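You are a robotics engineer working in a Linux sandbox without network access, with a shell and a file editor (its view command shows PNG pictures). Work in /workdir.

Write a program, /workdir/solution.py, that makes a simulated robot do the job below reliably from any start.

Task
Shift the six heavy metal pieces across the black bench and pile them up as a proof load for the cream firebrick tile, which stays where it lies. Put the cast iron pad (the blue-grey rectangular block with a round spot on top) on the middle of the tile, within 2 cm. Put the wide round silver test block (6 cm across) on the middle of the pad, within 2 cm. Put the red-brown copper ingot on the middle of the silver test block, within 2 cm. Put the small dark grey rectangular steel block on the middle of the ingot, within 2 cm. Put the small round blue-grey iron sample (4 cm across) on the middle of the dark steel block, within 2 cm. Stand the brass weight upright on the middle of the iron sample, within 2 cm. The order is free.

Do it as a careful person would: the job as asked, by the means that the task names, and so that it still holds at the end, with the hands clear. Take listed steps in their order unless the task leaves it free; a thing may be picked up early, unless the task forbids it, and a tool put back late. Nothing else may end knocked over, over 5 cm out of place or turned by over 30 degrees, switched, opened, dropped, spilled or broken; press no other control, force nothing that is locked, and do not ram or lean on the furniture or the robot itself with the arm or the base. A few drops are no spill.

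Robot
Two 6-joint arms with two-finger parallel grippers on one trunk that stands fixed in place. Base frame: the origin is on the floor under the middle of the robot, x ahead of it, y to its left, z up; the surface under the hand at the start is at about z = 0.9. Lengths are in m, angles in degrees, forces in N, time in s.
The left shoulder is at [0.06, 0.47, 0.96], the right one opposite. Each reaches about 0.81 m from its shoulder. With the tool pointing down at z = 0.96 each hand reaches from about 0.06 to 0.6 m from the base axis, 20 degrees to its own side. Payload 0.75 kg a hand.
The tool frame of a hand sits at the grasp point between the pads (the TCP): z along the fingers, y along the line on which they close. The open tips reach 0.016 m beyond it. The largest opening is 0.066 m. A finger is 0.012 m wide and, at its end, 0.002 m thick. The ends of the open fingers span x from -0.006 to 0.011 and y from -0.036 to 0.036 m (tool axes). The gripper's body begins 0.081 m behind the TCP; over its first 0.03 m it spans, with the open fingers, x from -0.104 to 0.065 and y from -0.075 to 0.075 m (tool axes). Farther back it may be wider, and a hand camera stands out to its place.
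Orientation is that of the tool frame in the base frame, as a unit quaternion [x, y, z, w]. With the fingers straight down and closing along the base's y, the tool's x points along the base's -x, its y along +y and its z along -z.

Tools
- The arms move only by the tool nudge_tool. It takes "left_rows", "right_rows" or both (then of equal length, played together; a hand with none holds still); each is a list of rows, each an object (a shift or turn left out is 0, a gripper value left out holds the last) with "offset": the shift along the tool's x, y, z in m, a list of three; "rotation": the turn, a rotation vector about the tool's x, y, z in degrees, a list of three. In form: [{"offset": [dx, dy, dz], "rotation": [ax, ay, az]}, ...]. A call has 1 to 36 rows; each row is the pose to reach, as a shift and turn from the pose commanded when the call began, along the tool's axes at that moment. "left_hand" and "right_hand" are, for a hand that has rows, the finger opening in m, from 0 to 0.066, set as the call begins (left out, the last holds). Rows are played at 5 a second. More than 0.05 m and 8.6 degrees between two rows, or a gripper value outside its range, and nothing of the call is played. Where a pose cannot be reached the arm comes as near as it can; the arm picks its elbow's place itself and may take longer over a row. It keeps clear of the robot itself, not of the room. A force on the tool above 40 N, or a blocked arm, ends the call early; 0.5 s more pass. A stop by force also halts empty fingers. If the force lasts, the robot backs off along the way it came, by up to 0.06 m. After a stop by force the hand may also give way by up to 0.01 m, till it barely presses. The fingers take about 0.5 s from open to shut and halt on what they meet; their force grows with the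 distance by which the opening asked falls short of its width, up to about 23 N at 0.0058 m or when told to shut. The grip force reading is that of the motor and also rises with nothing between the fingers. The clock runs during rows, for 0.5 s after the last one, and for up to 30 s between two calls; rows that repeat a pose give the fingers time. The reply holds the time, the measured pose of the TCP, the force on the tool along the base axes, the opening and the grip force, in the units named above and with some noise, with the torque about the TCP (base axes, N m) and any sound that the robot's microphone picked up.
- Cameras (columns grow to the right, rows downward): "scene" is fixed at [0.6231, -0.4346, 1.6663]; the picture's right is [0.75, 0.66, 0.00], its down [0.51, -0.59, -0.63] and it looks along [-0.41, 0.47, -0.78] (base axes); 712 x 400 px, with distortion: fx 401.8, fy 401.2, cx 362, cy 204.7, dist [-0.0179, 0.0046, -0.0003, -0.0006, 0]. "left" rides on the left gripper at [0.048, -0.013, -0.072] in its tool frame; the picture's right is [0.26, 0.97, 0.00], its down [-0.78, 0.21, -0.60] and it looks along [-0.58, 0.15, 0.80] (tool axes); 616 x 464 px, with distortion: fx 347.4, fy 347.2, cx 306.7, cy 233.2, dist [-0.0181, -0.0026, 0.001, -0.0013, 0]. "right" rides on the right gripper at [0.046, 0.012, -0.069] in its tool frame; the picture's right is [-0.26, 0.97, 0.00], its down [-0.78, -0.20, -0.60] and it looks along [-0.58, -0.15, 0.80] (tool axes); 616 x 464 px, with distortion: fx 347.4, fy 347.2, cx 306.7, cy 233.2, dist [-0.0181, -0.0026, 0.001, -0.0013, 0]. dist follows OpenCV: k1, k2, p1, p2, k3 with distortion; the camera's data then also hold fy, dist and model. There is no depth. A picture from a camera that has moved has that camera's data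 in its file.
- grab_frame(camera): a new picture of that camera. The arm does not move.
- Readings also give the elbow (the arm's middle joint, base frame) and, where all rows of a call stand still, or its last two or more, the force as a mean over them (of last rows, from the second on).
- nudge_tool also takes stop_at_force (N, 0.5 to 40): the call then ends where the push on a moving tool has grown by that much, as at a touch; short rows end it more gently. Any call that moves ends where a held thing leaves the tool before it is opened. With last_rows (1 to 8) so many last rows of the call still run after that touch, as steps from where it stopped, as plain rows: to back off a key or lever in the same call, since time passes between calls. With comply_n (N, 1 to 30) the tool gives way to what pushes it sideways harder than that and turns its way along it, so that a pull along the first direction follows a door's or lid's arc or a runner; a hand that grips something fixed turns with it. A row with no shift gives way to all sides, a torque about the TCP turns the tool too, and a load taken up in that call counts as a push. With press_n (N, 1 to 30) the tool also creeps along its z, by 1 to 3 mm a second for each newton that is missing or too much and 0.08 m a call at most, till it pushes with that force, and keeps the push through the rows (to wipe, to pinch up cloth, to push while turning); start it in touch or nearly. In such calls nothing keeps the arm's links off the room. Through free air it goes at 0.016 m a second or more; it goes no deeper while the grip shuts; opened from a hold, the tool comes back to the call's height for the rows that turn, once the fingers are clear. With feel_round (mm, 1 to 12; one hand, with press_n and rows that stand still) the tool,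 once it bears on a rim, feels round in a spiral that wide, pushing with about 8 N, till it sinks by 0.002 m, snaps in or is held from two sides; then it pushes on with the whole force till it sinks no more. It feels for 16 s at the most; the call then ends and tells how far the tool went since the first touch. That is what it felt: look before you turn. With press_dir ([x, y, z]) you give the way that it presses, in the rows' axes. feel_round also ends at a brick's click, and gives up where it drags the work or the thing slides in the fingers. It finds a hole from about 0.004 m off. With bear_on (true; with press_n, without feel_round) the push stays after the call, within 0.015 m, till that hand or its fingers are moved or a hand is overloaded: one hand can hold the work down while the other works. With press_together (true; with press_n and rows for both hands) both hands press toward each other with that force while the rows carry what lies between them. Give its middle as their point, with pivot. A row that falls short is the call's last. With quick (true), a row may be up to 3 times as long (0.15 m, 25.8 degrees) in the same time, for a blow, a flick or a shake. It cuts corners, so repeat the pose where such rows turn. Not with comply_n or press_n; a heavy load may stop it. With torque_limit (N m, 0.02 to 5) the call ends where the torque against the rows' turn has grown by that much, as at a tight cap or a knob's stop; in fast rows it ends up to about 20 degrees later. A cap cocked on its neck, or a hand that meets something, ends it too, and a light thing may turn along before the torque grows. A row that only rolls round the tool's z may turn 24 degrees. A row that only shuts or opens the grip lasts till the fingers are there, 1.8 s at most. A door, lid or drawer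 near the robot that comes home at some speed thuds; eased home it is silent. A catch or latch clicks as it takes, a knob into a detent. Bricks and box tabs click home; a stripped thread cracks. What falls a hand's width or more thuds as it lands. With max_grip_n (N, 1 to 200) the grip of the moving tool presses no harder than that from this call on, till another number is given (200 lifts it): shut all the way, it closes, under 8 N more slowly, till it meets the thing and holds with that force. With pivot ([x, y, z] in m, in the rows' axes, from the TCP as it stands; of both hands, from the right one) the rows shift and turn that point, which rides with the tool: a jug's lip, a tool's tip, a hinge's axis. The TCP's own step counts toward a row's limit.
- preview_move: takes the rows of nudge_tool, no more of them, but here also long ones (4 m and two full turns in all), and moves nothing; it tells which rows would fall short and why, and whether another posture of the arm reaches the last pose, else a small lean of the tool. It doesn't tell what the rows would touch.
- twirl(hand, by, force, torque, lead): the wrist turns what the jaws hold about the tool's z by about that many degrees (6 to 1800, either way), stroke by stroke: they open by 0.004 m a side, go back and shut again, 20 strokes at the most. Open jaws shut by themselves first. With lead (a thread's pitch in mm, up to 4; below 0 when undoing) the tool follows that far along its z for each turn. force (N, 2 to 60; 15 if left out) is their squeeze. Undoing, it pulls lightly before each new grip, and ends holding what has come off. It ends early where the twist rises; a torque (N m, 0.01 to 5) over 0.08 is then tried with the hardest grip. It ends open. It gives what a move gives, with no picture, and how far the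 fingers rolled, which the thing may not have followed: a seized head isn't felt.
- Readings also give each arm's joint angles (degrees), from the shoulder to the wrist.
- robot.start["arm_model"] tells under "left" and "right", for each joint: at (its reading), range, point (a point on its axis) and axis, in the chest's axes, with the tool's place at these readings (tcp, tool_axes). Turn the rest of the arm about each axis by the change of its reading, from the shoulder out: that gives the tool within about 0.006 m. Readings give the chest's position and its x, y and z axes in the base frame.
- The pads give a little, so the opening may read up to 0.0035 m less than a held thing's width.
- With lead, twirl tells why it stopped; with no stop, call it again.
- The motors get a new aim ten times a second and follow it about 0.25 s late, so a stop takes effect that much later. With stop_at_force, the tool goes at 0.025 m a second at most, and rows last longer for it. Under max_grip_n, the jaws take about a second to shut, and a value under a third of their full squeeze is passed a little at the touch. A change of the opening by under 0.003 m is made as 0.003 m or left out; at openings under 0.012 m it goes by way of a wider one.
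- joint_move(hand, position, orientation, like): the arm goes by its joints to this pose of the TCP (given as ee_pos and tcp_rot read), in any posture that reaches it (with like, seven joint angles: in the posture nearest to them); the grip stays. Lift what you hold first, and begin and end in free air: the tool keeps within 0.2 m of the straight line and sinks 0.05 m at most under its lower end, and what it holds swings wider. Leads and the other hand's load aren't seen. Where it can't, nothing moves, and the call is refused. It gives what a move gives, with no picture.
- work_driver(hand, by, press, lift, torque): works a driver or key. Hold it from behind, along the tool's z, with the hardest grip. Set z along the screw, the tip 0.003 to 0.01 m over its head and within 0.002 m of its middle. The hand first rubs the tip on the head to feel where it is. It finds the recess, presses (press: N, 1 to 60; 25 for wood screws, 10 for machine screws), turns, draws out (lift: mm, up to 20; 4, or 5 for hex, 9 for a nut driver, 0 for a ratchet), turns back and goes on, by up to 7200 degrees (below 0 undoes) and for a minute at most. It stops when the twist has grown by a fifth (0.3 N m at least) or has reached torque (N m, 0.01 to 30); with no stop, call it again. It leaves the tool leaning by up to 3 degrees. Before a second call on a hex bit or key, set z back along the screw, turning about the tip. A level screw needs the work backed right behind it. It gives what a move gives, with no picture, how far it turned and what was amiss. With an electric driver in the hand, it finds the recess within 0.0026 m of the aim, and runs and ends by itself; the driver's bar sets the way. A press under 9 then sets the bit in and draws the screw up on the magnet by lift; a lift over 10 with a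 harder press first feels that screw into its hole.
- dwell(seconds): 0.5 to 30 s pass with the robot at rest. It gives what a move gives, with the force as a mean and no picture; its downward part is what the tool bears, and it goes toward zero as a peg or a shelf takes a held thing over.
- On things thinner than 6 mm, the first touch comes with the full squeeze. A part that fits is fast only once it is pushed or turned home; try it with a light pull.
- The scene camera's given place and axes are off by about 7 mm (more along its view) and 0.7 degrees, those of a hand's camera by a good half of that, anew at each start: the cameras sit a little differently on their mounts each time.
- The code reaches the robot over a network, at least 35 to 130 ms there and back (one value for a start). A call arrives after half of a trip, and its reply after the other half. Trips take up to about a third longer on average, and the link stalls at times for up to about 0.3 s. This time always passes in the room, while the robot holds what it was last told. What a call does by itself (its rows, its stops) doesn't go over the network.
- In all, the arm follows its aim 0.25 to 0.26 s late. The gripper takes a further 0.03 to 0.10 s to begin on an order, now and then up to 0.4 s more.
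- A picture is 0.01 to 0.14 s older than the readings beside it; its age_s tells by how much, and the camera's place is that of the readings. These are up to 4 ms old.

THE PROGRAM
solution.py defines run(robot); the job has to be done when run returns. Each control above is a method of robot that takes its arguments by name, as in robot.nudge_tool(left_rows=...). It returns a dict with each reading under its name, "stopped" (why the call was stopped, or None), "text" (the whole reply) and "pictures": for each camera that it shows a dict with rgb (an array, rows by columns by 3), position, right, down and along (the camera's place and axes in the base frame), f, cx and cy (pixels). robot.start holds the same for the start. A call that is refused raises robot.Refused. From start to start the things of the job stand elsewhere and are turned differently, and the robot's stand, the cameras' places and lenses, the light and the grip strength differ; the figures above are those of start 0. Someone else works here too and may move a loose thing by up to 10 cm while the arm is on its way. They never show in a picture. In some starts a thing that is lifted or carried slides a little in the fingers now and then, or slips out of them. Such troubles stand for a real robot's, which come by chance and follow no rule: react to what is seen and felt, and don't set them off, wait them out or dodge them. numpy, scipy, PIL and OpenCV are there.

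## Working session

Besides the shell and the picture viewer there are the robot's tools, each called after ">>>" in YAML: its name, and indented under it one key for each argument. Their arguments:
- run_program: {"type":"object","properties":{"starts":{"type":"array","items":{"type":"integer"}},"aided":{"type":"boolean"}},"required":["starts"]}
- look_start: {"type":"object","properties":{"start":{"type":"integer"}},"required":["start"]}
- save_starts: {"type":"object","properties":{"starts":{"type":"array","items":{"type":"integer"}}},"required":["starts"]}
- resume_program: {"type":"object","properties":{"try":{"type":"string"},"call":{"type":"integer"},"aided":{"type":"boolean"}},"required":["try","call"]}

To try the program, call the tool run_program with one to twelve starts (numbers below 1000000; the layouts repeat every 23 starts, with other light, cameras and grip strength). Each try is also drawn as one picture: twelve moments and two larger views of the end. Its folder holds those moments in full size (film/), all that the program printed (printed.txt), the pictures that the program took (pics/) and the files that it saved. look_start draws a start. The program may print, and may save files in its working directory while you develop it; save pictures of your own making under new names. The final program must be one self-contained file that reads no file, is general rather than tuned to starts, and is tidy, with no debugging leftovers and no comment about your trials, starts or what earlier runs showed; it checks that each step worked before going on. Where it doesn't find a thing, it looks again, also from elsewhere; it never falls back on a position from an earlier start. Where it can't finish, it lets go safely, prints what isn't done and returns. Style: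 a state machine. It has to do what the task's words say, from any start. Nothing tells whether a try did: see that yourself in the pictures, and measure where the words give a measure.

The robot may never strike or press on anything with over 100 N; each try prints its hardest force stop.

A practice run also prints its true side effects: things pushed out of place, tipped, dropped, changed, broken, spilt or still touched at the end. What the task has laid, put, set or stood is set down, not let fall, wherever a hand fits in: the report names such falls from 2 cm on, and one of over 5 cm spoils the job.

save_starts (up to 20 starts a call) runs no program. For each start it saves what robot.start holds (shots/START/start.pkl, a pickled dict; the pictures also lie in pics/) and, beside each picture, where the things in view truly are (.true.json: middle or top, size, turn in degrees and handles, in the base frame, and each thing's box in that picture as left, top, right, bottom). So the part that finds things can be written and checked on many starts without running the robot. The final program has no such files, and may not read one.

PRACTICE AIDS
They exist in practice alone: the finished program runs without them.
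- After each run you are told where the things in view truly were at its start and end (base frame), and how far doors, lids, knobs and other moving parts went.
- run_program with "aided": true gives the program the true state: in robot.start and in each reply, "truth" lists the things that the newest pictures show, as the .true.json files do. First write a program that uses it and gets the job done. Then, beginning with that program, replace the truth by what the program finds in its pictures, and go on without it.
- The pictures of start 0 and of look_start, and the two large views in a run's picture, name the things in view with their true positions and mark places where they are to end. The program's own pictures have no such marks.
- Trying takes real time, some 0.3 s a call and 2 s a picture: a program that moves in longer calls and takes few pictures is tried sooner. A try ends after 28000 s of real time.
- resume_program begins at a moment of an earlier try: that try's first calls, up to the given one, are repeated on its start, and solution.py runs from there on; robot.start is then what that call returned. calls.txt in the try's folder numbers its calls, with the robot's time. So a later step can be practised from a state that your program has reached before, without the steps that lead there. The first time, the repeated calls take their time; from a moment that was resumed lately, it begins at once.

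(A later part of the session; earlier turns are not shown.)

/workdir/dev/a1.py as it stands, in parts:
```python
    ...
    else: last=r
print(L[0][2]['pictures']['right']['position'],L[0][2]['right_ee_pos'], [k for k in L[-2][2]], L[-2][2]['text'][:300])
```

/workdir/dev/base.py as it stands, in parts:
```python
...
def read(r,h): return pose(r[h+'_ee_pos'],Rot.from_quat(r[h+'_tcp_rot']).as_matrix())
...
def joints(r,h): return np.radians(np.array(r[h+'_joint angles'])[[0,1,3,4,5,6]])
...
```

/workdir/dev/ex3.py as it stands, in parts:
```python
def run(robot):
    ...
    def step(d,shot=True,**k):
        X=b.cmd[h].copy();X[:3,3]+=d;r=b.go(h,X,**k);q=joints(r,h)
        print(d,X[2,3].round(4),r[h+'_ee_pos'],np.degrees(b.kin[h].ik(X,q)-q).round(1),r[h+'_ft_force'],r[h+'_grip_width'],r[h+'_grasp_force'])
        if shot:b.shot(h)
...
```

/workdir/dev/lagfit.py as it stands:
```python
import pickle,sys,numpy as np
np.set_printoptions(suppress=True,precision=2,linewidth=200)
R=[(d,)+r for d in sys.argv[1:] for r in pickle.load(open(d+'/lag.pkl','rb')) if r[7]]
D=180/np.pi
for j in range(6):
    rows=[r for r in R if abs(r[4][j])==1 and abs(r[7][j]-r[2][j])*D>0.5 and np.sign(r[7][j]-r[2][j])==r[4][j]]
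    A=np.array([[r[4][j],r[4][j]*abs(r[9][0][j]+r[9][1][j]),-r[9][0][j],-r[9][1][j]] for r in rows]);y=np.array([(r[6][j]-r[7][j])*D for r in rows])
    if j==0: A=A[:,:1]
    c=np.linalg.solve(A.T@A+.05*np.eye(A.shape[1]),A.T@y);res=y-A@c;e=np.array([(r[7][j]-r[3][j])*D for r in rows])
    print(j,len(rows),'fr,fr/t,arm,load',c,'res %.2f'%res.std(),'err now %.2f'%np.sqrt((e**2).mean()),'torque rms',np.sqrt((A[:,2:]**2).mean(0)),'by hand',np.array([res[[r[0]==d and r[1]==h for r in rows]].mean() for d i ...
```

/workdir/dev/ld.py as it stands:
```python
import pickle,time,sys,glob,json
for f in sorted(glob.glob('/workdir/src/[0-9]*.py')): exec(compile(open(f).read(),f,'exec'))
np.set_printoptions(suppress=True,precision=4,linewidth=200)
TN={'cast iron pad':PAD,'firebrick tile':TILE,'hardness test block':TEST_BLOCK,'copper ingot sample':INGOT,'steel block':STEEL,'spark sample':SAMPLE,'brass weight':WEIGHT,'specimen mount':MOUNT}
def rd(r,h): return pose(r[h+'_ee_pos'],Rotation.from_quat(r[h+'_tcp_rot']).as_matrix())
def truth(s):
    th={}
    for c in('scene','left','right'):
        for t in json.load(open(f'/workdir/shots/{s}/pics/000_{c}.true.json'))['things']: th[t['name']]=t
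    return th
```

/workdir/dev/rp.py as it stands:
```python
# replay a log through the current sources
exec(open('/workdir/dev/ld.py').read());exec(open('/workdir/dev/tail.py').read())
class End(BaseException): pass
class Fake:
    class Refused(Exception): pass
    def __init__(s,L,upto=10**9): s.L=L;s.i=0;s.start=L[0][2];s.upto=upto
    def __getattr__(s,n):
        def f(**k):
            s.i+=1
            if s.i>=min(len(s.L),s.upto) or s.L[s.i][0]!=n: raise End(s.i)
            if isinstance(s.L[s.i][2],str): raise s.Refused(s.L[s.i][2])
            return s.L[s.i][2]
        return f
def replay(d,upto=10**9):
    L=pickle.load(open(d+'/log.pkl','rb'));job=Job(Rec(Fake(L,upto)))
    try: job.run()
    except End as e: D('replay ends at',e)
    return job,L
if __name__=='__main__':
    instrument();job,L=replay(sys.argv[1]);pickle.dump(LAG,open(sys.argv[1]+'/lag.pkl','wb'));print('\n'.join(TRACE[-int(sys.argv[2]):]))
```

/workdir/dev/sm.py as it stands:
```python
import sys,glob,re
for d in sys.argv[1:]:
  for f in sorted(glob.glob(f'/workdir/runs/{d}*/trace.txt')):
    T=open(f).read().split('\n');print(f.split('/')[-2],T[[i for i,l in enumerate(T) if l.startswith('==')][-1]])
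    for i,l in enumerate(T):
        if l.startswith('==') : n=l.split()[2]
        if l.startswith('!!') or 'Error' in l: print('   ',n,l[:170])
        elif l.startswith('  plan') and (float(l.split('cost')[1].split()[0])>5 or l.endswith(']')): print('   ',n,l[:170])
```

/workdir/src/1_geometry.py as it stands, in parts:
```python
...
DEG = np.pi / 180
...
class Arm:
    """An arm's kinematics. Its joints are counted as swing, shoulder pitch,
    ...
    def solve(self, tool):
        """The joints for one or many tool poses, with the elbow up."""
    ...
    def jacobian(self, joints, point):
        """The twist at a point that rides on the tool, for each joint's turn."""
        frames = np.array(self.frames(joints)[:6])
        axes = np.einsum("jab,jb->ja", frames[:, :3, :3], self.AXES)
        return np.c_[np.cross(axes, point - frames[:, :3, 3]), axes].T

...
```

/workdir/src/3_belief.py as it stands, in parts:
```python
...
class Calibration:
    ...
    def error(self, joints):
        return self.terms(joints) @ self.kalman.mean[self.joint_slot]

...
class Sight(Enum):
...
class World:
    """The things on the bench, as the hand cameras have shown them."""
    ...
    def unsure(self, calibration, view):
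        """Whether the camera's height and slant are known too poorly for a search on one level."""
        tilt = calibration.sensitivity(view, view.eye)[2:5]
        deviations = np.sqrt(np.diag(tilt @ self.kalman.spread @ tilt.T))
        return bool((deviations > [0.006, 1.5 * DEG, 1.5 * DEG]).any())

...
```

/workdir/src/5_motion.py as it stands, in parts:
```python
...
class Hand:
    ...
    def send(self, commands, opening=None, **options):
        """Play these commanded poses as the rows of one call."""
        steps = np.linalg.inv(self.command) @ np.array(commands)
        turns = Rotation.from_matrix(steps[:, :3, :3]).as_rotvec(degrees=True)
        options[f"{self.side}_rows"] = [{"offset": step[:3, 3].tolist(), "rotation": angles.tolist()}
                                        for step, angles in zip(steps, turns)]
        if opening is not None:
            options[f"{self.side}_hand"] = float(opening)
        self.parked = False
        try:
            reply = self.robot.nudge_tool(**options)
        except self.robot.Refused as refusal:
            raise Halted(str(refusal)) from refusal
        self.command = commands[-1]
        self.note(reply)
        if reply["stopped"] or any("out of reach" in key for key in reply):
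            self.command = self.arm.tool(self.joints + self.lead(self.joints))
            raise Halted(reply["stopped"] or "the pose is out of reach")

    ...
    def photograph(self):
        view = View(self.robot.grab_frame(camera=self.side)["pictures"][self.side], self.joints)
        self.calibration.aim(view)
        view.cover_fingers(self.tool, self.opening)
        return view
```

>>> run_program:
  starts: [0,1,2,3]

```text
start 0: the program ran to its end; ended at 308 s after 186 calls; force stops 1, the hardest at 40 N; side effects: none; picture: runs/010_start0/film.png
truly, at the start (base frame, m): cast iron pad middle [0.412, -0.193, 0.91], turned -90.0 degrees; firebrick tile middle [0.321, -0.069, 0.916], turned -81.0 degrees; hardness test block middle [0.303, 0.068, 0.907], turned 17.0 degrees; copper ingot sample middle [0.505, -0.175, 0.911], turned -90.0 degrees; steel block middle [0.293, 0.151, 0.912], turned 116.0 degrees; spark sample middle [0.294, 0.227, 0.909], turned -76.0 degrees; brass weight middle [0.579, -0.095, 0.929], turned -21.0 degrees; metallurgical microscope photo button middle [0.384, 0.098, 0.946], slid to -0.0 (shut 0.0, open 0.004); microscope lamp knob middle [0.379, 0.16, 0.94], turned to 0.0 degrees (shut 0.0, open 120.0); metallurgical microscope power switch middle [0.385, 0.05, 0.941], turned to -0.0 degrees (shut 0.0, open 24.0); focus knob middle [0.46, 0.01, 0.948], turned to 0.0 degrees (shut 0.0, open 270.0); specimen mount middle [0.32, 0.295, 0.91], turned -110.0 degrees; objective turret middle [0.617, 0.108, 1.017], turned to 0.0 degrees (shut 0.0, open 120.0); specimen dryer heat switch middle [0.455, 0.42, 0.943], turned to -0.0 degrees (shut 0.0, open 24.0); dishes drawer middle [0.515, 0.07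, 0.764], slid to 0.0 (shut 0.0, open 0.44); specimen dryer power switch middle [0.455, 0.47, 0.943], turned to -0.0 degrees (shut 0.0, open 24.0)
truly, at the end (base frame, m): cast iron pad middle [0.319, -0.07, 0.942], turned -82.0 degrees; firebrick tile middle [0.321, -0.069, 0.916], turned -81.0 degrees; hardness test block middle [0.321, -0.069, 0.959], turned 9.0 degrees; copper ingot sample middle [0.321, -0.069, 0.978], turned -59.0 degrees; steel block middle [0.32, -0.067, 1.001], turned 121.0 degrees; spark sample middle [0.321, -0.068, 1.023], turned -105.0 degrees; brass weight middle [0.323, -0.066, 1.061], turned -6.0 degrees; specimen dryer power switch middle [0.455, 0.47, 0.943], turned to -0.0 degrees (shut 0.0, open 24.0); ultrasonic bath power switch middle [0.444, 0.597, 0.945], turned to -0.0 degrees (shut 0.0, open 24.0); specimen dryer heat switch middle [0.455, 0.42, 0.943], turned to -0.0 degrees (shut 0.0, open 24.0); specimen mount middle [0.32, 0.295, 0.91], turned -110.0 degrees; bath timer knob middle [0.438, 0.695, 0.943], turned to 0.0 degrees (shut 0.0, open 120.0); microscope lamp knob middle [0.379, 0.16, 0.94], turned to 0.0 degrees (shut 0.0, open 120.0)
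truly, parts that move: metallurgical microscope photo button slides from 0 (shut) to 4 (open) mm: -0 at the start, -0 to -0 on the way, -0 at the end; microscope lamp knob turns from 0 (shut) to 120 (open) degrees: 0 at the start, 0 to 0 on the way, 0 at the end; metallurgical microscope power switch turns from 0 (shut) to 24 (open) degrees: -0 at the start, -0 to -0 on the way, -0 at the end; focus knob turns from 0 (shut) to 270 (open) degrees: 0 at the start, 0 to 0 on the way, 0 at the end; objective turret turns from 0 (shut) to 120 (open) degrees: 0 at the start, 0 to 0 on the way, 0 at the end; specimen dryer heat switch turns from 0 (shut) to 24 (open) degrees: -0 at the start, -0 to -0 on the way, -0 at the end; dishes drawer slides from 0 (shut) to 440 (open) mm: 0 at the start, 0 to 0 on the way, 0 at the end; specimen dryer power switch turns from 0 (shut) to 24 (open) degrees: -0 at the start, -0 to -0 on the way, -0 at the end
A move has ended early: stopped in row 3 (right hand): the force on the tool passed its limit at 40 N (the readings are from after the stop); the commanded pose is now the measured one
The pile is complete.

start 1: the program ran to its end; ended at 262 s after 163 calls; force stops 0; side effects: none; picture: runs/010_start1/film.png
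truly, at the start (base frame, m): cast iron pad middle [0.322, -0.255, 0.91], turned -90.0 degrees; firebrick tile middle [0.319, -0.117, 0.916], turned -141.0 degrees; hardness test block middle [0.3, 0.028, 0.907], turned -4.0 degrees; copper ingot sample middle [0.517, -0.296, 0.911], turned -90.0 degrees; steel block middle [0.329, 0.109, 0.912], turned 179.0 degrees; spark sample middle [0.356, 0.17, 0.909], turned 108.0 degrees; brass weight middle [0.487, -0.185, 0.929], turned 72.0 degrees; specimen dryer power switch middle [0.455, 0.42, 0.943], turned to -0.0 degrees (shut 0.0, open 24.0); ultrasonic bath power switch middle [0.444, 0.547, 0.945], turned to -0.0 degrees (shut 0.0, open 24.0); ultrasonic bath start button middle [0.444, 0.588, 0.952], slid to -0.0 (shut 0.0, open 0.004); specimen dryer heat switch middle [0.455, 0.37, 0.943], turned to -0.0 degrees (shut 0.0, open 24.0); dryer fan middle [0.55, 0.38, 0.982], turned to 0.0 degrees (shut 0.0, open 360.0); bath timer knob middle [0.438, 0.645, 0.943], turned to 0.0 degrees (shut 0.0, open 120.0); metallurgical microscope power switch middle [0.385, 0.0, 0.941], turned to -0.0 degrees (shut 0.0, open 24.0); microscope lamp knob middle [0.379, 0.11, 0.94], turned to 0.0 degrees (shut 0.0, open 120.0); objective turret middle [0.617, 0.058, 1.017], turned to 0.0 degrees (shut 0.0, open 120.0)
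truly, at the end (base frame, m): cast iron pad middle [0.32, -0.116, 0.942], turned -126.0 degrees; firebrick tile middle [0.319, -0.117, 0.916], turned -141.0 degrees; hardness test block middle [0.321, -0.114, 0.959], turned -11.0 degrees; copper ingot sample middle [0.32, -0.114, 0.978], turned -60.0 degrees; steel block middle [0.319, -0.114, 1.001], turned 134.0 degrees; spark sample middle [0.319, -0.113, 1.023], turned 107.0 degrees; brass weight middle [0.319, -0.114, 1.061], turned 83.0 degrees; ultrasonic bath power switch middle [0.444, 0.547, 0.945], turned to -0.0 degrees (shut 0.0, open 24.0); ultrasonic bath start button middle [0.444, 0.588, 0.952], slid to -0.0 (shut 0.0, open 0.004); specimen dryer power switch middle [0.455, 0.42, 0.943], turned to -0.0 degrees (shut 0.0, open 24.0); bath timer knob middle [0.438, 0.645, 0.943], turned to 0.0 degrees (shut 0.0, open 120.0); specimen dryer heat switch middle [0.455, 0.37, 0.943], turned to -0.0 degrees (shut 0.0, open 24.0); dryer fan middle [0.55, 0.38, 0.982], turned to 0.0 degrees (shut 0.0, open 360.0)
truly, parts that move: specimen dryer power switch turns from 0 (shut) to 24 (open) degrees: -0 at the start, -0 to -0 on the way, -0 at the end; ultrasonic bath power switch turns from 0 (shut) to 24 (open) degrees: -0 at the start, -0 to -0 on the way, -0 at the end; ultrasonic bath start button slides from 0 (shut) to 4 (open) mm: -0 at the start, -0 to -0 on the way, -0 at the end; specimen dryer heat switch turns from 0 (shut) to 24 (open) degrees: -0 at the start, -0 to -0 on the way, -0 at the end; dryer fan turns from 0 (shut) to 360 (open) degrees: 0 at the start, 0 to 0 on the way, 0 at the end; bath timer knob turns from 0 (shut) to 120 (open) degrees: 0 at the start, 0 to 0 on the way,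 0 at the end; metallurgical microscope power switch turns from 0 (shut) to 24 (open) degrees: -0 at the start, -0 to -0 on the way, -0 at the end; microscope lamp knob turns from 0 (shut) to 120 (open) degrees: 0 at the start, 0 to 0 on the way, 0 at the end
The pile is complete.

start 2: the program ran to its end; ended at 315 s after 192 calls; force stops 0; side effects: none; picture: runs/010_start2/film.png
truly, at the start (base frame, m): cast iron pad middle [0.349, -0.271, 0.91], turned -90.0 degrees; firebrick tile middle [0.336, -0.125, 0.916], turned -37.0 degrees; hardness test block middle [0.356, 0.0, 0.907], turned -90.0 degrees; copper ingot sample middle [0.475, -0.282, 0.911], turned -90.0 degrees; steel block middle [0.356, 0.149, 0.912], turned 96.0 degrees; spark sample middle [0.297, 0.168, 0.909], turned -175.0 degrees; brass weight middle [0.576, -0.257, 0.929], turned 86.0 degrees; metallurgical microscope photo button middle [0.384, 0.098, 0.946], slid to -0.0 (shut 0.0, open 0.004); metallurgical microscope power switch middle [0.385, 0.05, 0.941], turned to -0.0 degrees (shut 0.0, open 24.0); microscope lamp knob middle [0.379, 0.16, 0.94], turned to 0.0 degrees (shut 0.0, open 120.0); focus knob middle [0.46, 0.01, 0.948], turned to 0.0 degrees (shut 0.0, open 270.0); specimen mount middle [0.361, 0.23, 0.91], turned -110.0 degrees; objective turret middle [0.617, 0.108, 1.017], turned to 0.0 degrees (shut 0.0, open 120.0); dishes drawer middle [0.515, 0.07, 0.764], slid to 0.0 (shut 0.0, open 0.44); specimen dryer heat switch middle [0.455, 0.42, 0.943], turned to -0.0 degrees (shut 0.0, open 24.0)
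truly, at the end (base frame, m): cast iron pad middle [0.335, -0.125, 0.942], turned -37.0 degrees; firebrick tile middle [0.336, -0.125, 0.916], turned -37.0 degrees; hardness test block middle [0.337, -0.123, 0.959], turned -111.0 degrees; copper ingot sample middle [0.337, -0.124, 0.978], turned -60.0 degrees; steel block middle [0.336, -0.125, 1.001], turned 30.0 degrees; spark sample middle [0.338, -0.123, 1.023], turned 171.0 degrees; brass weight middle [0.338, -0.124, 1.061], turned 116.0 degrees; specimen dryer power switch middle [0.455, 0.47, 0.943], turned to -0.0 degrees (shut 0.0, open 24.0); ultrasonic bath power switch middle [0.444, 0.597, 0.945], turned to -0.0 degrees (shut 0.0, open 24.0); specimen dryer heat switch middle [0.455, 0.42, 0.943], turned to -0.0 degrees (shut 0.0, open 24.0); bath timer knob middle [0.438, 0.695, 0.943], turned to 0.0 degrees (shut 0.0, open 120.0); specimen mount middle [0.361, 0.23, 0.91], turned -110.0 degrees; microscope lamp knob middle [0.379, 0.16, 0.94], turned to -0.0 degrees (shut 0.0, open 120.0)
truly, parts that move: metallurgical microscope photo button slides from 0 (shut) to 4 (open) mm: -0 at the start, -0 to -0 on the way, -0 at the end; metallurgical microscope power switch turns from 0 (shut) to 24 (open) degrees: -0 at the start, -0 to -0 on the way, -0 at the end; microscope lamp knob turns from 0 (shut) to 120 (open) degrees: 0 at the start, 0 to 0 on the way, -0 at the end; focus knob turns from 0 (shut) to 270 (open) degrees: 0 at the start, 0 to 0 on the way, 0 at the end; objective turret turns from 0 (shut) to 120 (open) degrees: 0 at the start, 0 to 0 on the way, 0 at the end; dishes drawer slides from 0 (shut) to 440 (open) mm: 0 at the start, 0 to 0 on the way, 0 at the end; specimen dryer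 heat switch turns from 0 (shut) to 24 (open) degrees: -0 at the start, -0 to -0 on the way, -0 at the end; specimen dryer power switch turns from 0 (shut) to 24 (open) degrees: -0 at the start, -0 to -0 on the way, -0 at the end
The cast iron pad lies elsewhere than planned.
A move has ended early: stopped in row 6 (right hand): the held thing left the tool; the commanded pose is now the measured one
The cast iron pad has slipped out.
A move has ended early: stopped in row 6 (right hand): the held thing left the tool; the commanded pose is now the measured one
The iron sample has slipped out.
The pile is complete.

start 3: the program ran to its end; ended at 119 s after 57 calls; force stops 0; side effects: none; picture: runs/010_start3/film.png
truly, at the start (base frame, m): cast iron pad middle [0.448, -0.244, 0.91], turned -90.0 degrees; firebrick tile middle [0.328, -0.115, 0.916], turned -40.0 degrees; hardness test block middle [0.344, 0.0, 0.907], turned -90.0 degrees; copper ingot sample middle [0.441, -0.148, 0.911], turned -90.0 degrees; steel block middle [0.336, 0.092, 0.912], turned 179.0 degrees; spark sample middle [0.289, 0.152, 0.909], turned 3.0 degrees; brass weight middle [0.531, -0.18, 0.929], turned -92.0 degrees; metallurgical microscope photo button middle [0.385, 0.098, 0.946], slid to -0.0 (shut 0.0, open 0.004); metallurgical microscope power switch middle [0.385, 0.05, 0.941], turned to -0.0 degrees (shut 0.0, open 24.0); microscope lamp knob middle [0.379, 0.16, 0.94], turned to 0.0 degrees (shut 0.0, open 120.0); specimen mount middle [0.349, 0.23, 0.91], turned -110.0 degrees; focus knob middle [0.46, 0.01, 0.948], turned to 0.0 degrees (shut 0.0, open 270.0); objective turret middle [0.617, 0.108, 1.017], turned to 0.0 degrees (shut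 0.0, open 120.0); specimen dryer heat switch middle [0.455, 0.42, 0.943], turned to -0.0 degrees (shut 0.0, open 24.0); dishes drawer middle [0.515, 0.07, 0.764], slid to 0.0 (shut 0.0, open 0.44)
truly, at the end (base frame, m): firebrick tile middle [0.328, -0.115, 0.916], turned -40.0 degrees; hardness test block middle [0.344, 0.0, 0.907], turned -90.0 degrees; copper ingot sample middle [0.441, -0.148, 0.911], turned -90.0 degrees; steel block middle [0.336, 0.092, 0.912], turned 179.0 degrees; spark sample middle [0.289, 0.152, 0.909], turned 3.0 degrees; brass weight middle [0.531, -0.18, 0.929], turned -92.0 degrees; specimen dryer power switch middle [0.455, 0.47, 0.943], turned to -0.0 degrees (shut 0.0, open 24.0); specimen dryer heat switch middle [0.455, 0.42, 0.943], turned to -0.0 degrees (shut 0.0, open 24.0); ultrasonic bath power switch middle [0.444, 0.597, 0.945], turned to -0.0 degrees (shut 0.0, open 24.0); bath timer knob middle [0.438, 0.695, 0.943], turned to 0.0 degrees (shut 0.0, open 120.0); specimen mount middle [0.349, 0.23, 0.91], turned -110.0 degrees; microscope lamp knob middle [0.379, 0.16, 0.94], turned to 0.0 degrees (shut 0.0, open 120.0)
truly, parts that move: metallurgical microscope photo button slides from 0 (shut) to 4 (open) mm: -0 at the start, -0 to -0 on the way, -0 at the end; metallurgical microscope power switch turns from 0 (shut) to 24 (open) degrees: -0 at the start, -0 to -0 on the way, -0 at the end; microscope lamp knob turns from 0 (shut) to 120 (open) degrees: 0 at the start, 0 to 0 on the way, 0 at the end; focus knob turns from 0 (shut) to 270 (open) degrees: 0 at the start, 0 to 0 on the way, 0 at the end; objective turret turns from 0 (shut) to 120 (open) degrees: 0 at the start, 0 to 0 on the way, 0 at the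 end; specimen dryer heat switch turns from 0 (shut) to 24 (open) degrees: -0 at the start, -0 to -0 on the way, -0 at the end; dishes drawer slides from 0 (shut) to 440 (open) mm: 0 at the start, 0 to 0 on the way, 0 at the end; specimen dryer power switch turns from 0 (shut) to 24 (open) degrees: -0 at the start, -0 to -0 on the way, -0 at the end
The survey has not shown enough.
There is no way to move the cast iron pad.
Not on the pile: cast iron pad, silver test block, copper ingot, steel block, iron sample, brass weight.
```

```bash
cd /workdir; python dev/sm.py 010; python dev/lagfit.py runs/010*
```

```text
010_start0 == finish #186 t=304
    #164 !! A move has ended early: stopped in row 3 (right hand): the force on the tool passed its limit at 40 N (the readings are from after the stop); the commanded pose is now
010_start1 == finish #163 t=258
010_start2 == finish #192 t=310
    #29 !! The cast iron pad lies elsewhere than planned.
    #41 !! A move has ended early: stopped in row 6 (right hand): the held thing left the tool; the commanded pose is now the measured one
    #113   plan steel block left cost 6.7 yaw 7 tilt 40 imb 0.0 open 66 lift [-25.   -2.9  30. ] to copper ingot
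    #144 !! A move has ended early: stopped in row 6 (right hand): the held thing left the tool; the commanded pose is now the measured one
010_start3 == finish #57 t=106
    #1 !! The survey has not shown enough.
    #57 !! There is no way to move the cast iron pad.
0 134 fr,fr/t,arm,load [0.13] res 0.12 err now 0.14 torque rms [] by hand [ 0.05  0.04 -0.01  0.02  0.05 -0.02  0.03 -0.05]
1 167 fr,fr/t,arm,load [0.42 0.1  0.2  0.28] res 0.16 err now 0.18 torque rms [5.84 1.08] by hand [ 0.11 -0.05 -0.03  0.    0.07  0.02  0.04  0.06]
2 184 fr,fr/t,arm,load [ 0.43 -0.    0.11  0.17] res 0.26 err now 0.28 torque rms [3.6  0.91] by hand [ 0.15 -0.11 -0.06 -0.    0.13  0.02  0.15 -0.03]
3 115 fr,fr/t,arm,load [0.05 0.28 0.4  0.99] res 0.19 err now 0.24 torque rms [0.23 0.09] by hand [ 0.12  0.01 -0.04 -0.02 -0.08 -0.05 -0.02 -0.04]
4 197 fr,fr/t,arm,load [ 0.27 -0.14  0.28  0.24] res 0.22 err now 0.27 torque rms [0.25 0.13] by hand [-0.05  0.02 -0.02  0.02 -0.05 -0.01 -0.15 -0.02]
5 164 fr,fr/t,arm,load [ 0.16 -0.55  0.37  0.  ] res 0.22 err now 0.27 torque rms [0.01 0.  ] by hand [ 0.03  0.03  0.02 -0.01  0.07 -0.01  0.01 -0.06]
```

```bash
cd /workdir && grep -n -B16 -A22 '^!!' runs/010_start0/trace.txt | cut -c1-200; echo; grep -v '  move' runs/010_start3/trace.txt | cut -c1-330
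```

```text
172-== choose #153 t=251
173-  plan brass weight right cost 1.0 yaw 30 tilt 30 imb 0.0 open 58 lift [ 0.  0. 30.] to iron sample
174-== approach #153 t=251
175-  move r 2 to [ 552.2 -109.9  997. ] miss [-1.3  1.3  0.3] ang 0.2
176-  look#155 braw:S1.2 
177-  move r 1 to [ 568.7 -100.4  964.2] miss [-0.1  0.8 -1.6] ang 0.3
178-  look#157 braw:S0.1 
179-  move r 1 to [ 568.7 -100.4  964.2] miss [-0.7  0.5 -0.6] ang 0.3
180-  move r 1 to [582.6 -92.4 936.4] miss [-0.1  0.2  0.3] ang 0.4
181-  look#160 braw:S0.2 
182-== grip #161 t=269
183-  opening 0.0 -> 40.3 moved [0.8 0.5 0. ]
184-== lift #162 t=271
185-  move r 1 to [583.6 -92.2 966.5] miss [-0.3  0.8  7.7] ang 0.7
186-  look#163 braw:S grip [ 0.7  0.3 -0.3 -0.3  1.9  0.3]
187-== carry #164 t=273
188:!! A move has ended early: stopped in row 3 (right hand): the force on the tool passed its limit at 40 N (the readings are from after the stop); the commanded pose is now the measured one
189-== recover #165 t=274
190-  move r 1 to [ 567.8 -101.5  974.9] miss [-0.9  2.4 32.6] ang 3.1
191-== carry #167 t=277
192-  move r 2 to [ 325.8  -65.5 1108.3] miss [-0.6  0.1 -3.5] ang 0.6
193-== set_down #168 t=282
194-  look#168 iros:S0.4 spem:S0.2 braw:S grip [-0.5 -0.2  0.5 -0.  -1.2  0. ]
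195-  move r 1 to [ 325.6  -65.3 1080.5] miss [ 0.6 -0.7  2.4] ang 0.2
196-  move r 1 to [ 325.6  -65.3 1080.5] miss [-0.2 -0.7 -0.8] ang 0.1
197-  look#171 steb:S0.7 iros:S0.5 spem:S0.7 braw:S grip [ 0.1  0.1 -0.1  0.1  0.4 -0.1]
198-  move r 1 to [ 325.7  -65.6 1072.5] miss [-0.8  0.8 -2.8] ang 0.2
199-  move r 1 to [ 325.7  -65.6 1072.5] miss [0.9 0.6 1.6] ang 0.4
200-  move r 1 to [ 325.7  -65.6 1072.5] miss [ 0.  -0.8  2.3] ang 0.3
201-  move r 1 to [ 325.7  -65.6 1072.5] miss [ 0.6 -0.4 -1.5] ang 0.3
202-  move r 1 to [ 325.7  -65.6 1072.5] miss [-0.5 -0.1 -1.8] ang 0.3
203-  lowered [ 1.1  1.2 -5.5] steps 4 True
204-== release #181 t=297
205-  opening 56.4 -> 56.2 moved [ 0.4 -0.1 -0.2]
206-  move r 1 to [ 301.5  -90.6 1127.8] miss [-0.4 -0.4 -1.1] ang 0.4
207-  look#183 steb:S0.3 braw:S0.3 spem:S0.9 
208-== choose #184 t=301
209-== inspect #184 t=301
210-  move r 1 to [ 302.9  -84.3 1137.1] miss [-0.5  0.1  1.7] ang 0.2

== survey #1 t=0
!! The survey has not shown enough.
  world firebrick [ 325.4 -115.1  900. ] cast [407.3  99.9 900. ] silver [340.8   0.6 900. ] copper [ 438.7 -147.7  900. ] iron [284.8 152.8 900. ] brass [ 528.4 -179.6  900. ] [388.2 111.1 900. ]
== survey #29 t=38
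  world firebrick [ 325.3 -115.9  900. ] cast [377.2 146.9 900. ] silver [316.  259.4 900. ] copper [ 438.8 -148.6  900. ] steel [331.5  90.7 900. ] iron [284.2 151.9 900. ] brass [ 528.5 -180.3  900. ] [387.6 110.4 900. ]
== choose #57 t=106
!! There is no way to move the cast iron pad.
== give_up #57 t=106
== finish #57 t=106
```

View /workdir/runs/010_start3/film.png

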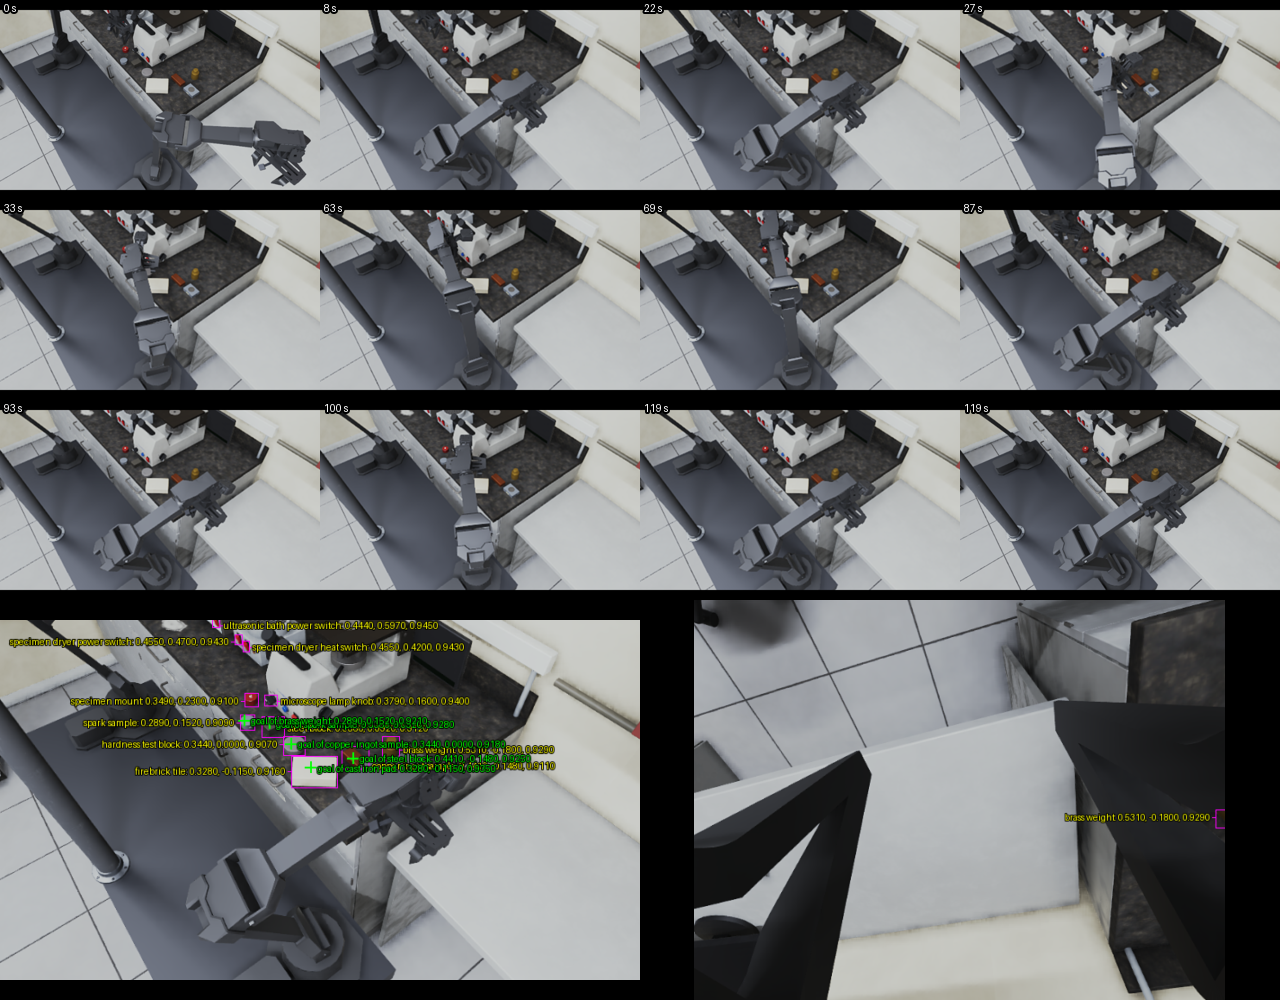

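```bash
cd /workdir && cat > dev/a3.py <<'E'
exec(open('dev/rp.py').read().split("if __name__")[0])
L=pickle.load(open('runs/010_start0/log.pkl','rb'))
for i in list(range(159,168)):
    n,a,r=L[i]
    if n!='grab_frame': print(i,n,r['right_ft_force'],r['right_ft_torque'],r['right_joint angles'],r['right_ee_pos'])
print([np.round(1000*np.array(x['offset']),1).tolist() for x in L[164][1]['right_rows'][:6]])
for d in sorted(glob.glob('runs/0[01][09]_*')):
    L=pickle.load(open(d+'/log.pkl','rb'));print(d,sorted([round(max(np.linalg.norm(r[h+'_ft_force']) for h in('left','right'))) for n,a,r in L if n=='nudge_tool'])[-8:])
st=World.study
def study(self,cal,view,*a):
    u=self.unsure(cal,view);s=st(self,cal,view,*a)
    print('unsure' if u else 'sure  ',np.round(view.joints[:1]/DEG),*['%s:%s%s'%(k.name[:4],v.name[0],np.round(1000*self.things[k].place)) for k,v in s.items() if v is not Sight.OUT_OF_VIEW],'err',cal.error(view.joints)/DEG);return s
World.study=study
fm=fit_fingers
def fit_fingers(v,m):
    f=fm(v,m);print('fingers %.2f'%f.match,1000*f.twist[:3]);return f
job,L=replay('runs/010_start3',30)
E
python dev/a3.py
```

```text
159 nudge_tool [-19.4, -13.8, -1.1] [-0.33, 0.29, -0.09] [37.7, 42.8, 0.0, 53.2, -7.3, 56.2, 4.4] [0.5787, -0.0955, 0.9331]
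161 nudge_tool [-13.6, -9.6, 1.0] [-0.32, 0.18, -0.1] [37.7, 42.9, 0.0, 52.9, -7.2, 56.2, 4.3] [0.5795, -0.095, 0.9331]
162 nudge_tool [9.3, 7.4, -14.1] [0.17, -0.33, 0.04] [37.6, 43.1, 0.0, 48.1, -7.1, 61.4, 4.1] [0.5801, -0.0962, 0.9555]
164 nudge_tool [-17.8, -14.2, -10.0] [0.23, -0.26, 0.02] [37.5, 43.0, 0.0, 50.1, -6.2, 60.7, 3.1] [0.5759, -0.0972, 0.9451]
165 nudge_tool [23.5, 17.1, -6.9] [0.15, -0.36, 0.04] [37.5, 41.5, 0.0, 53.0, -6.6, 62.2, 3.7] [0.5652, -0.1072, 0.9394]
166 joint_move [14.8, 10.0, -10.4] [0.27, -0.28, 0.06] [37.6, 41.4, 0.0, 53.0, -6.8, 62.7, 3.7] [0.5643, -0.1083, 0.9402]
167 nudge_tool [9.8, 18.0, 2.4] [-0.32, 0.26, -0.07] [60.8, 4.4, 0.0, 80.9, -12.2, 65.6, 12.5] [0.3273, -0.0712, 1.1093]
[[6.4, 1.2, 5.4], [9.2, 3.9, -0.8], [13.3, 7.9, -10.1], [18.6, 12.9, -21.9], [24.5, 18.6, -35.3], [30.7, 24.6, -49.6]]
runs/009_start4 [28, 29, 30, 30, 30, 30, 30, 32]
runs/010_start0 [30, 30, 30, 30, 30, 30, 30, 33]
runs/010_start1 [31, 32, 33, 34, 34, 35, 36, 37]
runs/010_start2 [25, 26, 26, 27, 28, 34, 35, 36]
runs/010_start3 [19, 19, 20, 23, 23, 24, 27, 32]
fingers 0.98 [-1.2 -8.   3.4]
fingers 0.99 [ 5.2 -2.2  4.3]
unsure [-48.] err [0. 0. 0. 0. 0. 0.]
unsure [58.] err [0. 0. 0. 0. 0. 0.]
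unsure [78.] cast:S[ 444. -245.] copp:S[ 437. -149.] bras:S[ 525. -180.] err [ 0.3  0.5 -0.7 -1.2  0.5 -0.8]
sure   [66.] fire:S[ 324. -117.] cast:S[ 445. -246.] silv:S[338.  -2.] copp:S[ 437. -150.] bras:S[ 527. -181.] err [ 1.  -0.1 -0.5 -2.   1.   0.6]
sure   [71.] fire:S[ 325. -116.] cast:S[ 446. -245.] silv:S[340.  -0.] copp:M[ 438. -148.] iron:S[283. 152.] err [ 0.9 -0.4 -0.6 -2.   0.7  0.7]
sure   [72.] fire:S[ 325. -116.] cast:S[ 446. -245.] silv:S[340.  -0.] copp:S[ 438. -148.] bras:S[ 528. -180.] err [ 1.  -0.5 -0.6 -2.2  0.7  0.8]
sure   [-48.] err [ 0.8 -0.4 -0.6 -2.2  0.7  0.9]
sure   [58.] fire:S[ 325. -115.] cast:S[ 446. -245.] copp:M[ 439. -148.] err [ 1.  -0.6 -0.7 -2.2  0.8  0.8]
sure   [78.] cast:S[ 446. -244.] copp:S[ 439. -148.] bras:S[ 528. -180.] err [ 1.1 -0.6 -0.8 -2.1  0.8  0.8]
unsure [-60.] err [0. 0. 0. 0. 0. 0.]
unsure [-69.] err [0. 0. 0. 0. 0. 0.]
unsure [-73.] cast:S[407. 100.] err [-0.6  6.1 -3.2  3.1  1.2  0.4]
unsure [-70.] err [-0.6  6.  -3.2  3.1  1.2  0.4]
unsure [-63.] err [-0.6  5.9 -3.2  3.1  1.2  0.4]
unsure [-55.] err [-0.6  5.9 -3.1  3.1  1.2  0.4]
unsure [-60.] err [-0.6  6.  -3.2  3.   1.2  0.4]
unsure [-69.] err [-0.6  6.  -3.2  3.1  1.2  0.4]
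unsure [-73.] err [-0.6  6.  -3.2  3.1  1.2  0.4]
unsure [-70.] err [-0.6  6.  -3.2  3.1  1.2  0.4]
unsure [-63.] err [-0.6  5.9 -3.2  3.1  1.2  0.4]
unsure [-55.] err [-0.6  5.9 -3.1  3.1  1.2  0.4]
The survey has not shown enough.
```

```bash
cd /workdir && cat > dev/pics.py <<'E'
import sys,pickle,cv2,numpy as np,glob
d=glob.glob('/workdir/runs/'+sys.argv[1])[0];L=pickle.load(open(d+'/log.pkl','rb'));a=list(map(int,sys.argv[2:]))
idx=[i for i in (range(a[0],-a[1]+1) if len(a)==2 and a[1]<0 else a) if L[i][0]=='grab_frame']
ims=[];sc=1 if len(idx)<=4 else .62
for i in idx:
    c=L[i][1]['camera'];im=cv2.resize(np.array(L[i][2]['pictures'][c]['rgb'])[...,::-1],None,fx=sc,fy=sc,interpolation=cv2.INTER_AREA);cv2.putText(im,'%d %s'%(i,c[0]),(4,18),0,.6,(0,255,255),2);ims.append(im)
n=2 if len(idx)<=4 else 3 if len(idx)<=6 else 4
while len(ims)%n: ims.append(0*ims[0])
cv2.imwrite('/workdir/dev/m1.png',np.vstack([np.hstack(ims[i:i+n]) for i in range(0,len(ims),n)]))
E
python dev/pics.py 010_start3 1 -28
cat > dev/a4.py <<'E'
exec(open('dev/ld.py').read())
for d in sorted(glob.glob('runs/0[01][09]_*')):
  L=pickle.load(open(d+'/log.pkl','rb'));st=L[0][2]
  for h in('left','right'):
    a=Arm(st['arm_model'][h],np.array(st['chest position']));T=[];prev=None
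    for n,k,r in L:
        if n=='nudge_tool' and h+'_rows' in k and r[h+'_grasp_force']<5:
            t=rd(r,h);q=a.solve(t);T.append(a.jacobian(q,t[:3,3]).T@np.r_[r[h+'_ft_force'],r[h+'_ft_torque']])
    if len(T)>10: T=np.array(T);print(d,h,np.percentile(T,5,axis=0).round(2),np.percentile(T,95,axis=0).round(2))
print(a.upper,a.fore,a.hand)
E
python dev/a4.py
```

```text
runs/009_start4 left [-0.85 -2.45 -4.79 -0.9  -3.53 -0.07] [0.79 1.91 3.99 0.56 2.14 0.05]
runs/009_start4 right [-0.84 -4.15 -6.25 -0.15 -4.3  -0.09] [0.67 2.43 6.87 0.48 4.41 0.06]
runs/010_start0 left [-0.93 -3.93 -4.85 -0.46 -2.98 -0.04] [0.64 1.13 4.95 0.39 3.15 0.08]
runs/010_start0 right [-1.38 -3.23 -5.04 -0.21 -3.4  -0.07] [0.73 2.3  6.12 0.43 4.48 0.07]
runs/010_start1 left [-1.13 -3.09 -5.35 -0.88 -3.3  -0.08] [1.12 1.98 5.59 0.41 3.17 0.04]
runs/010_start1 right [-1.02 -2.76 -4.18 -0.25 -3.21 -0.05] [0.67 2.71 5.84 0.44 3.73 0.04]
runs/010_start2 left [-1.49 -2.69 -5.63 -0.55 -3.83 -0.05] [1.45 2.38 4.73 0.7  2.84 0.08]
runs/010_start2 right [-0.98 -3.2  -4.22 -0.25 -3.02 -0.07] [0.79 2.58 5.64 0.31 3.92 0.05]
runs/010_start3 left [-0.8  -3.45 -5.   -0.25 -2.98 -0.08] [0.89 0.86 5.48 0.23 4.32 0.08]
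runs/010_start3 right [-1.08 -2.63 -5.59 -0.43 -4.16 -0.05] [1.14 1.3  6.23 0.67 3.81 0.08]
0.3058039077578964 0.29997993266216993 0.19972070498573752
```

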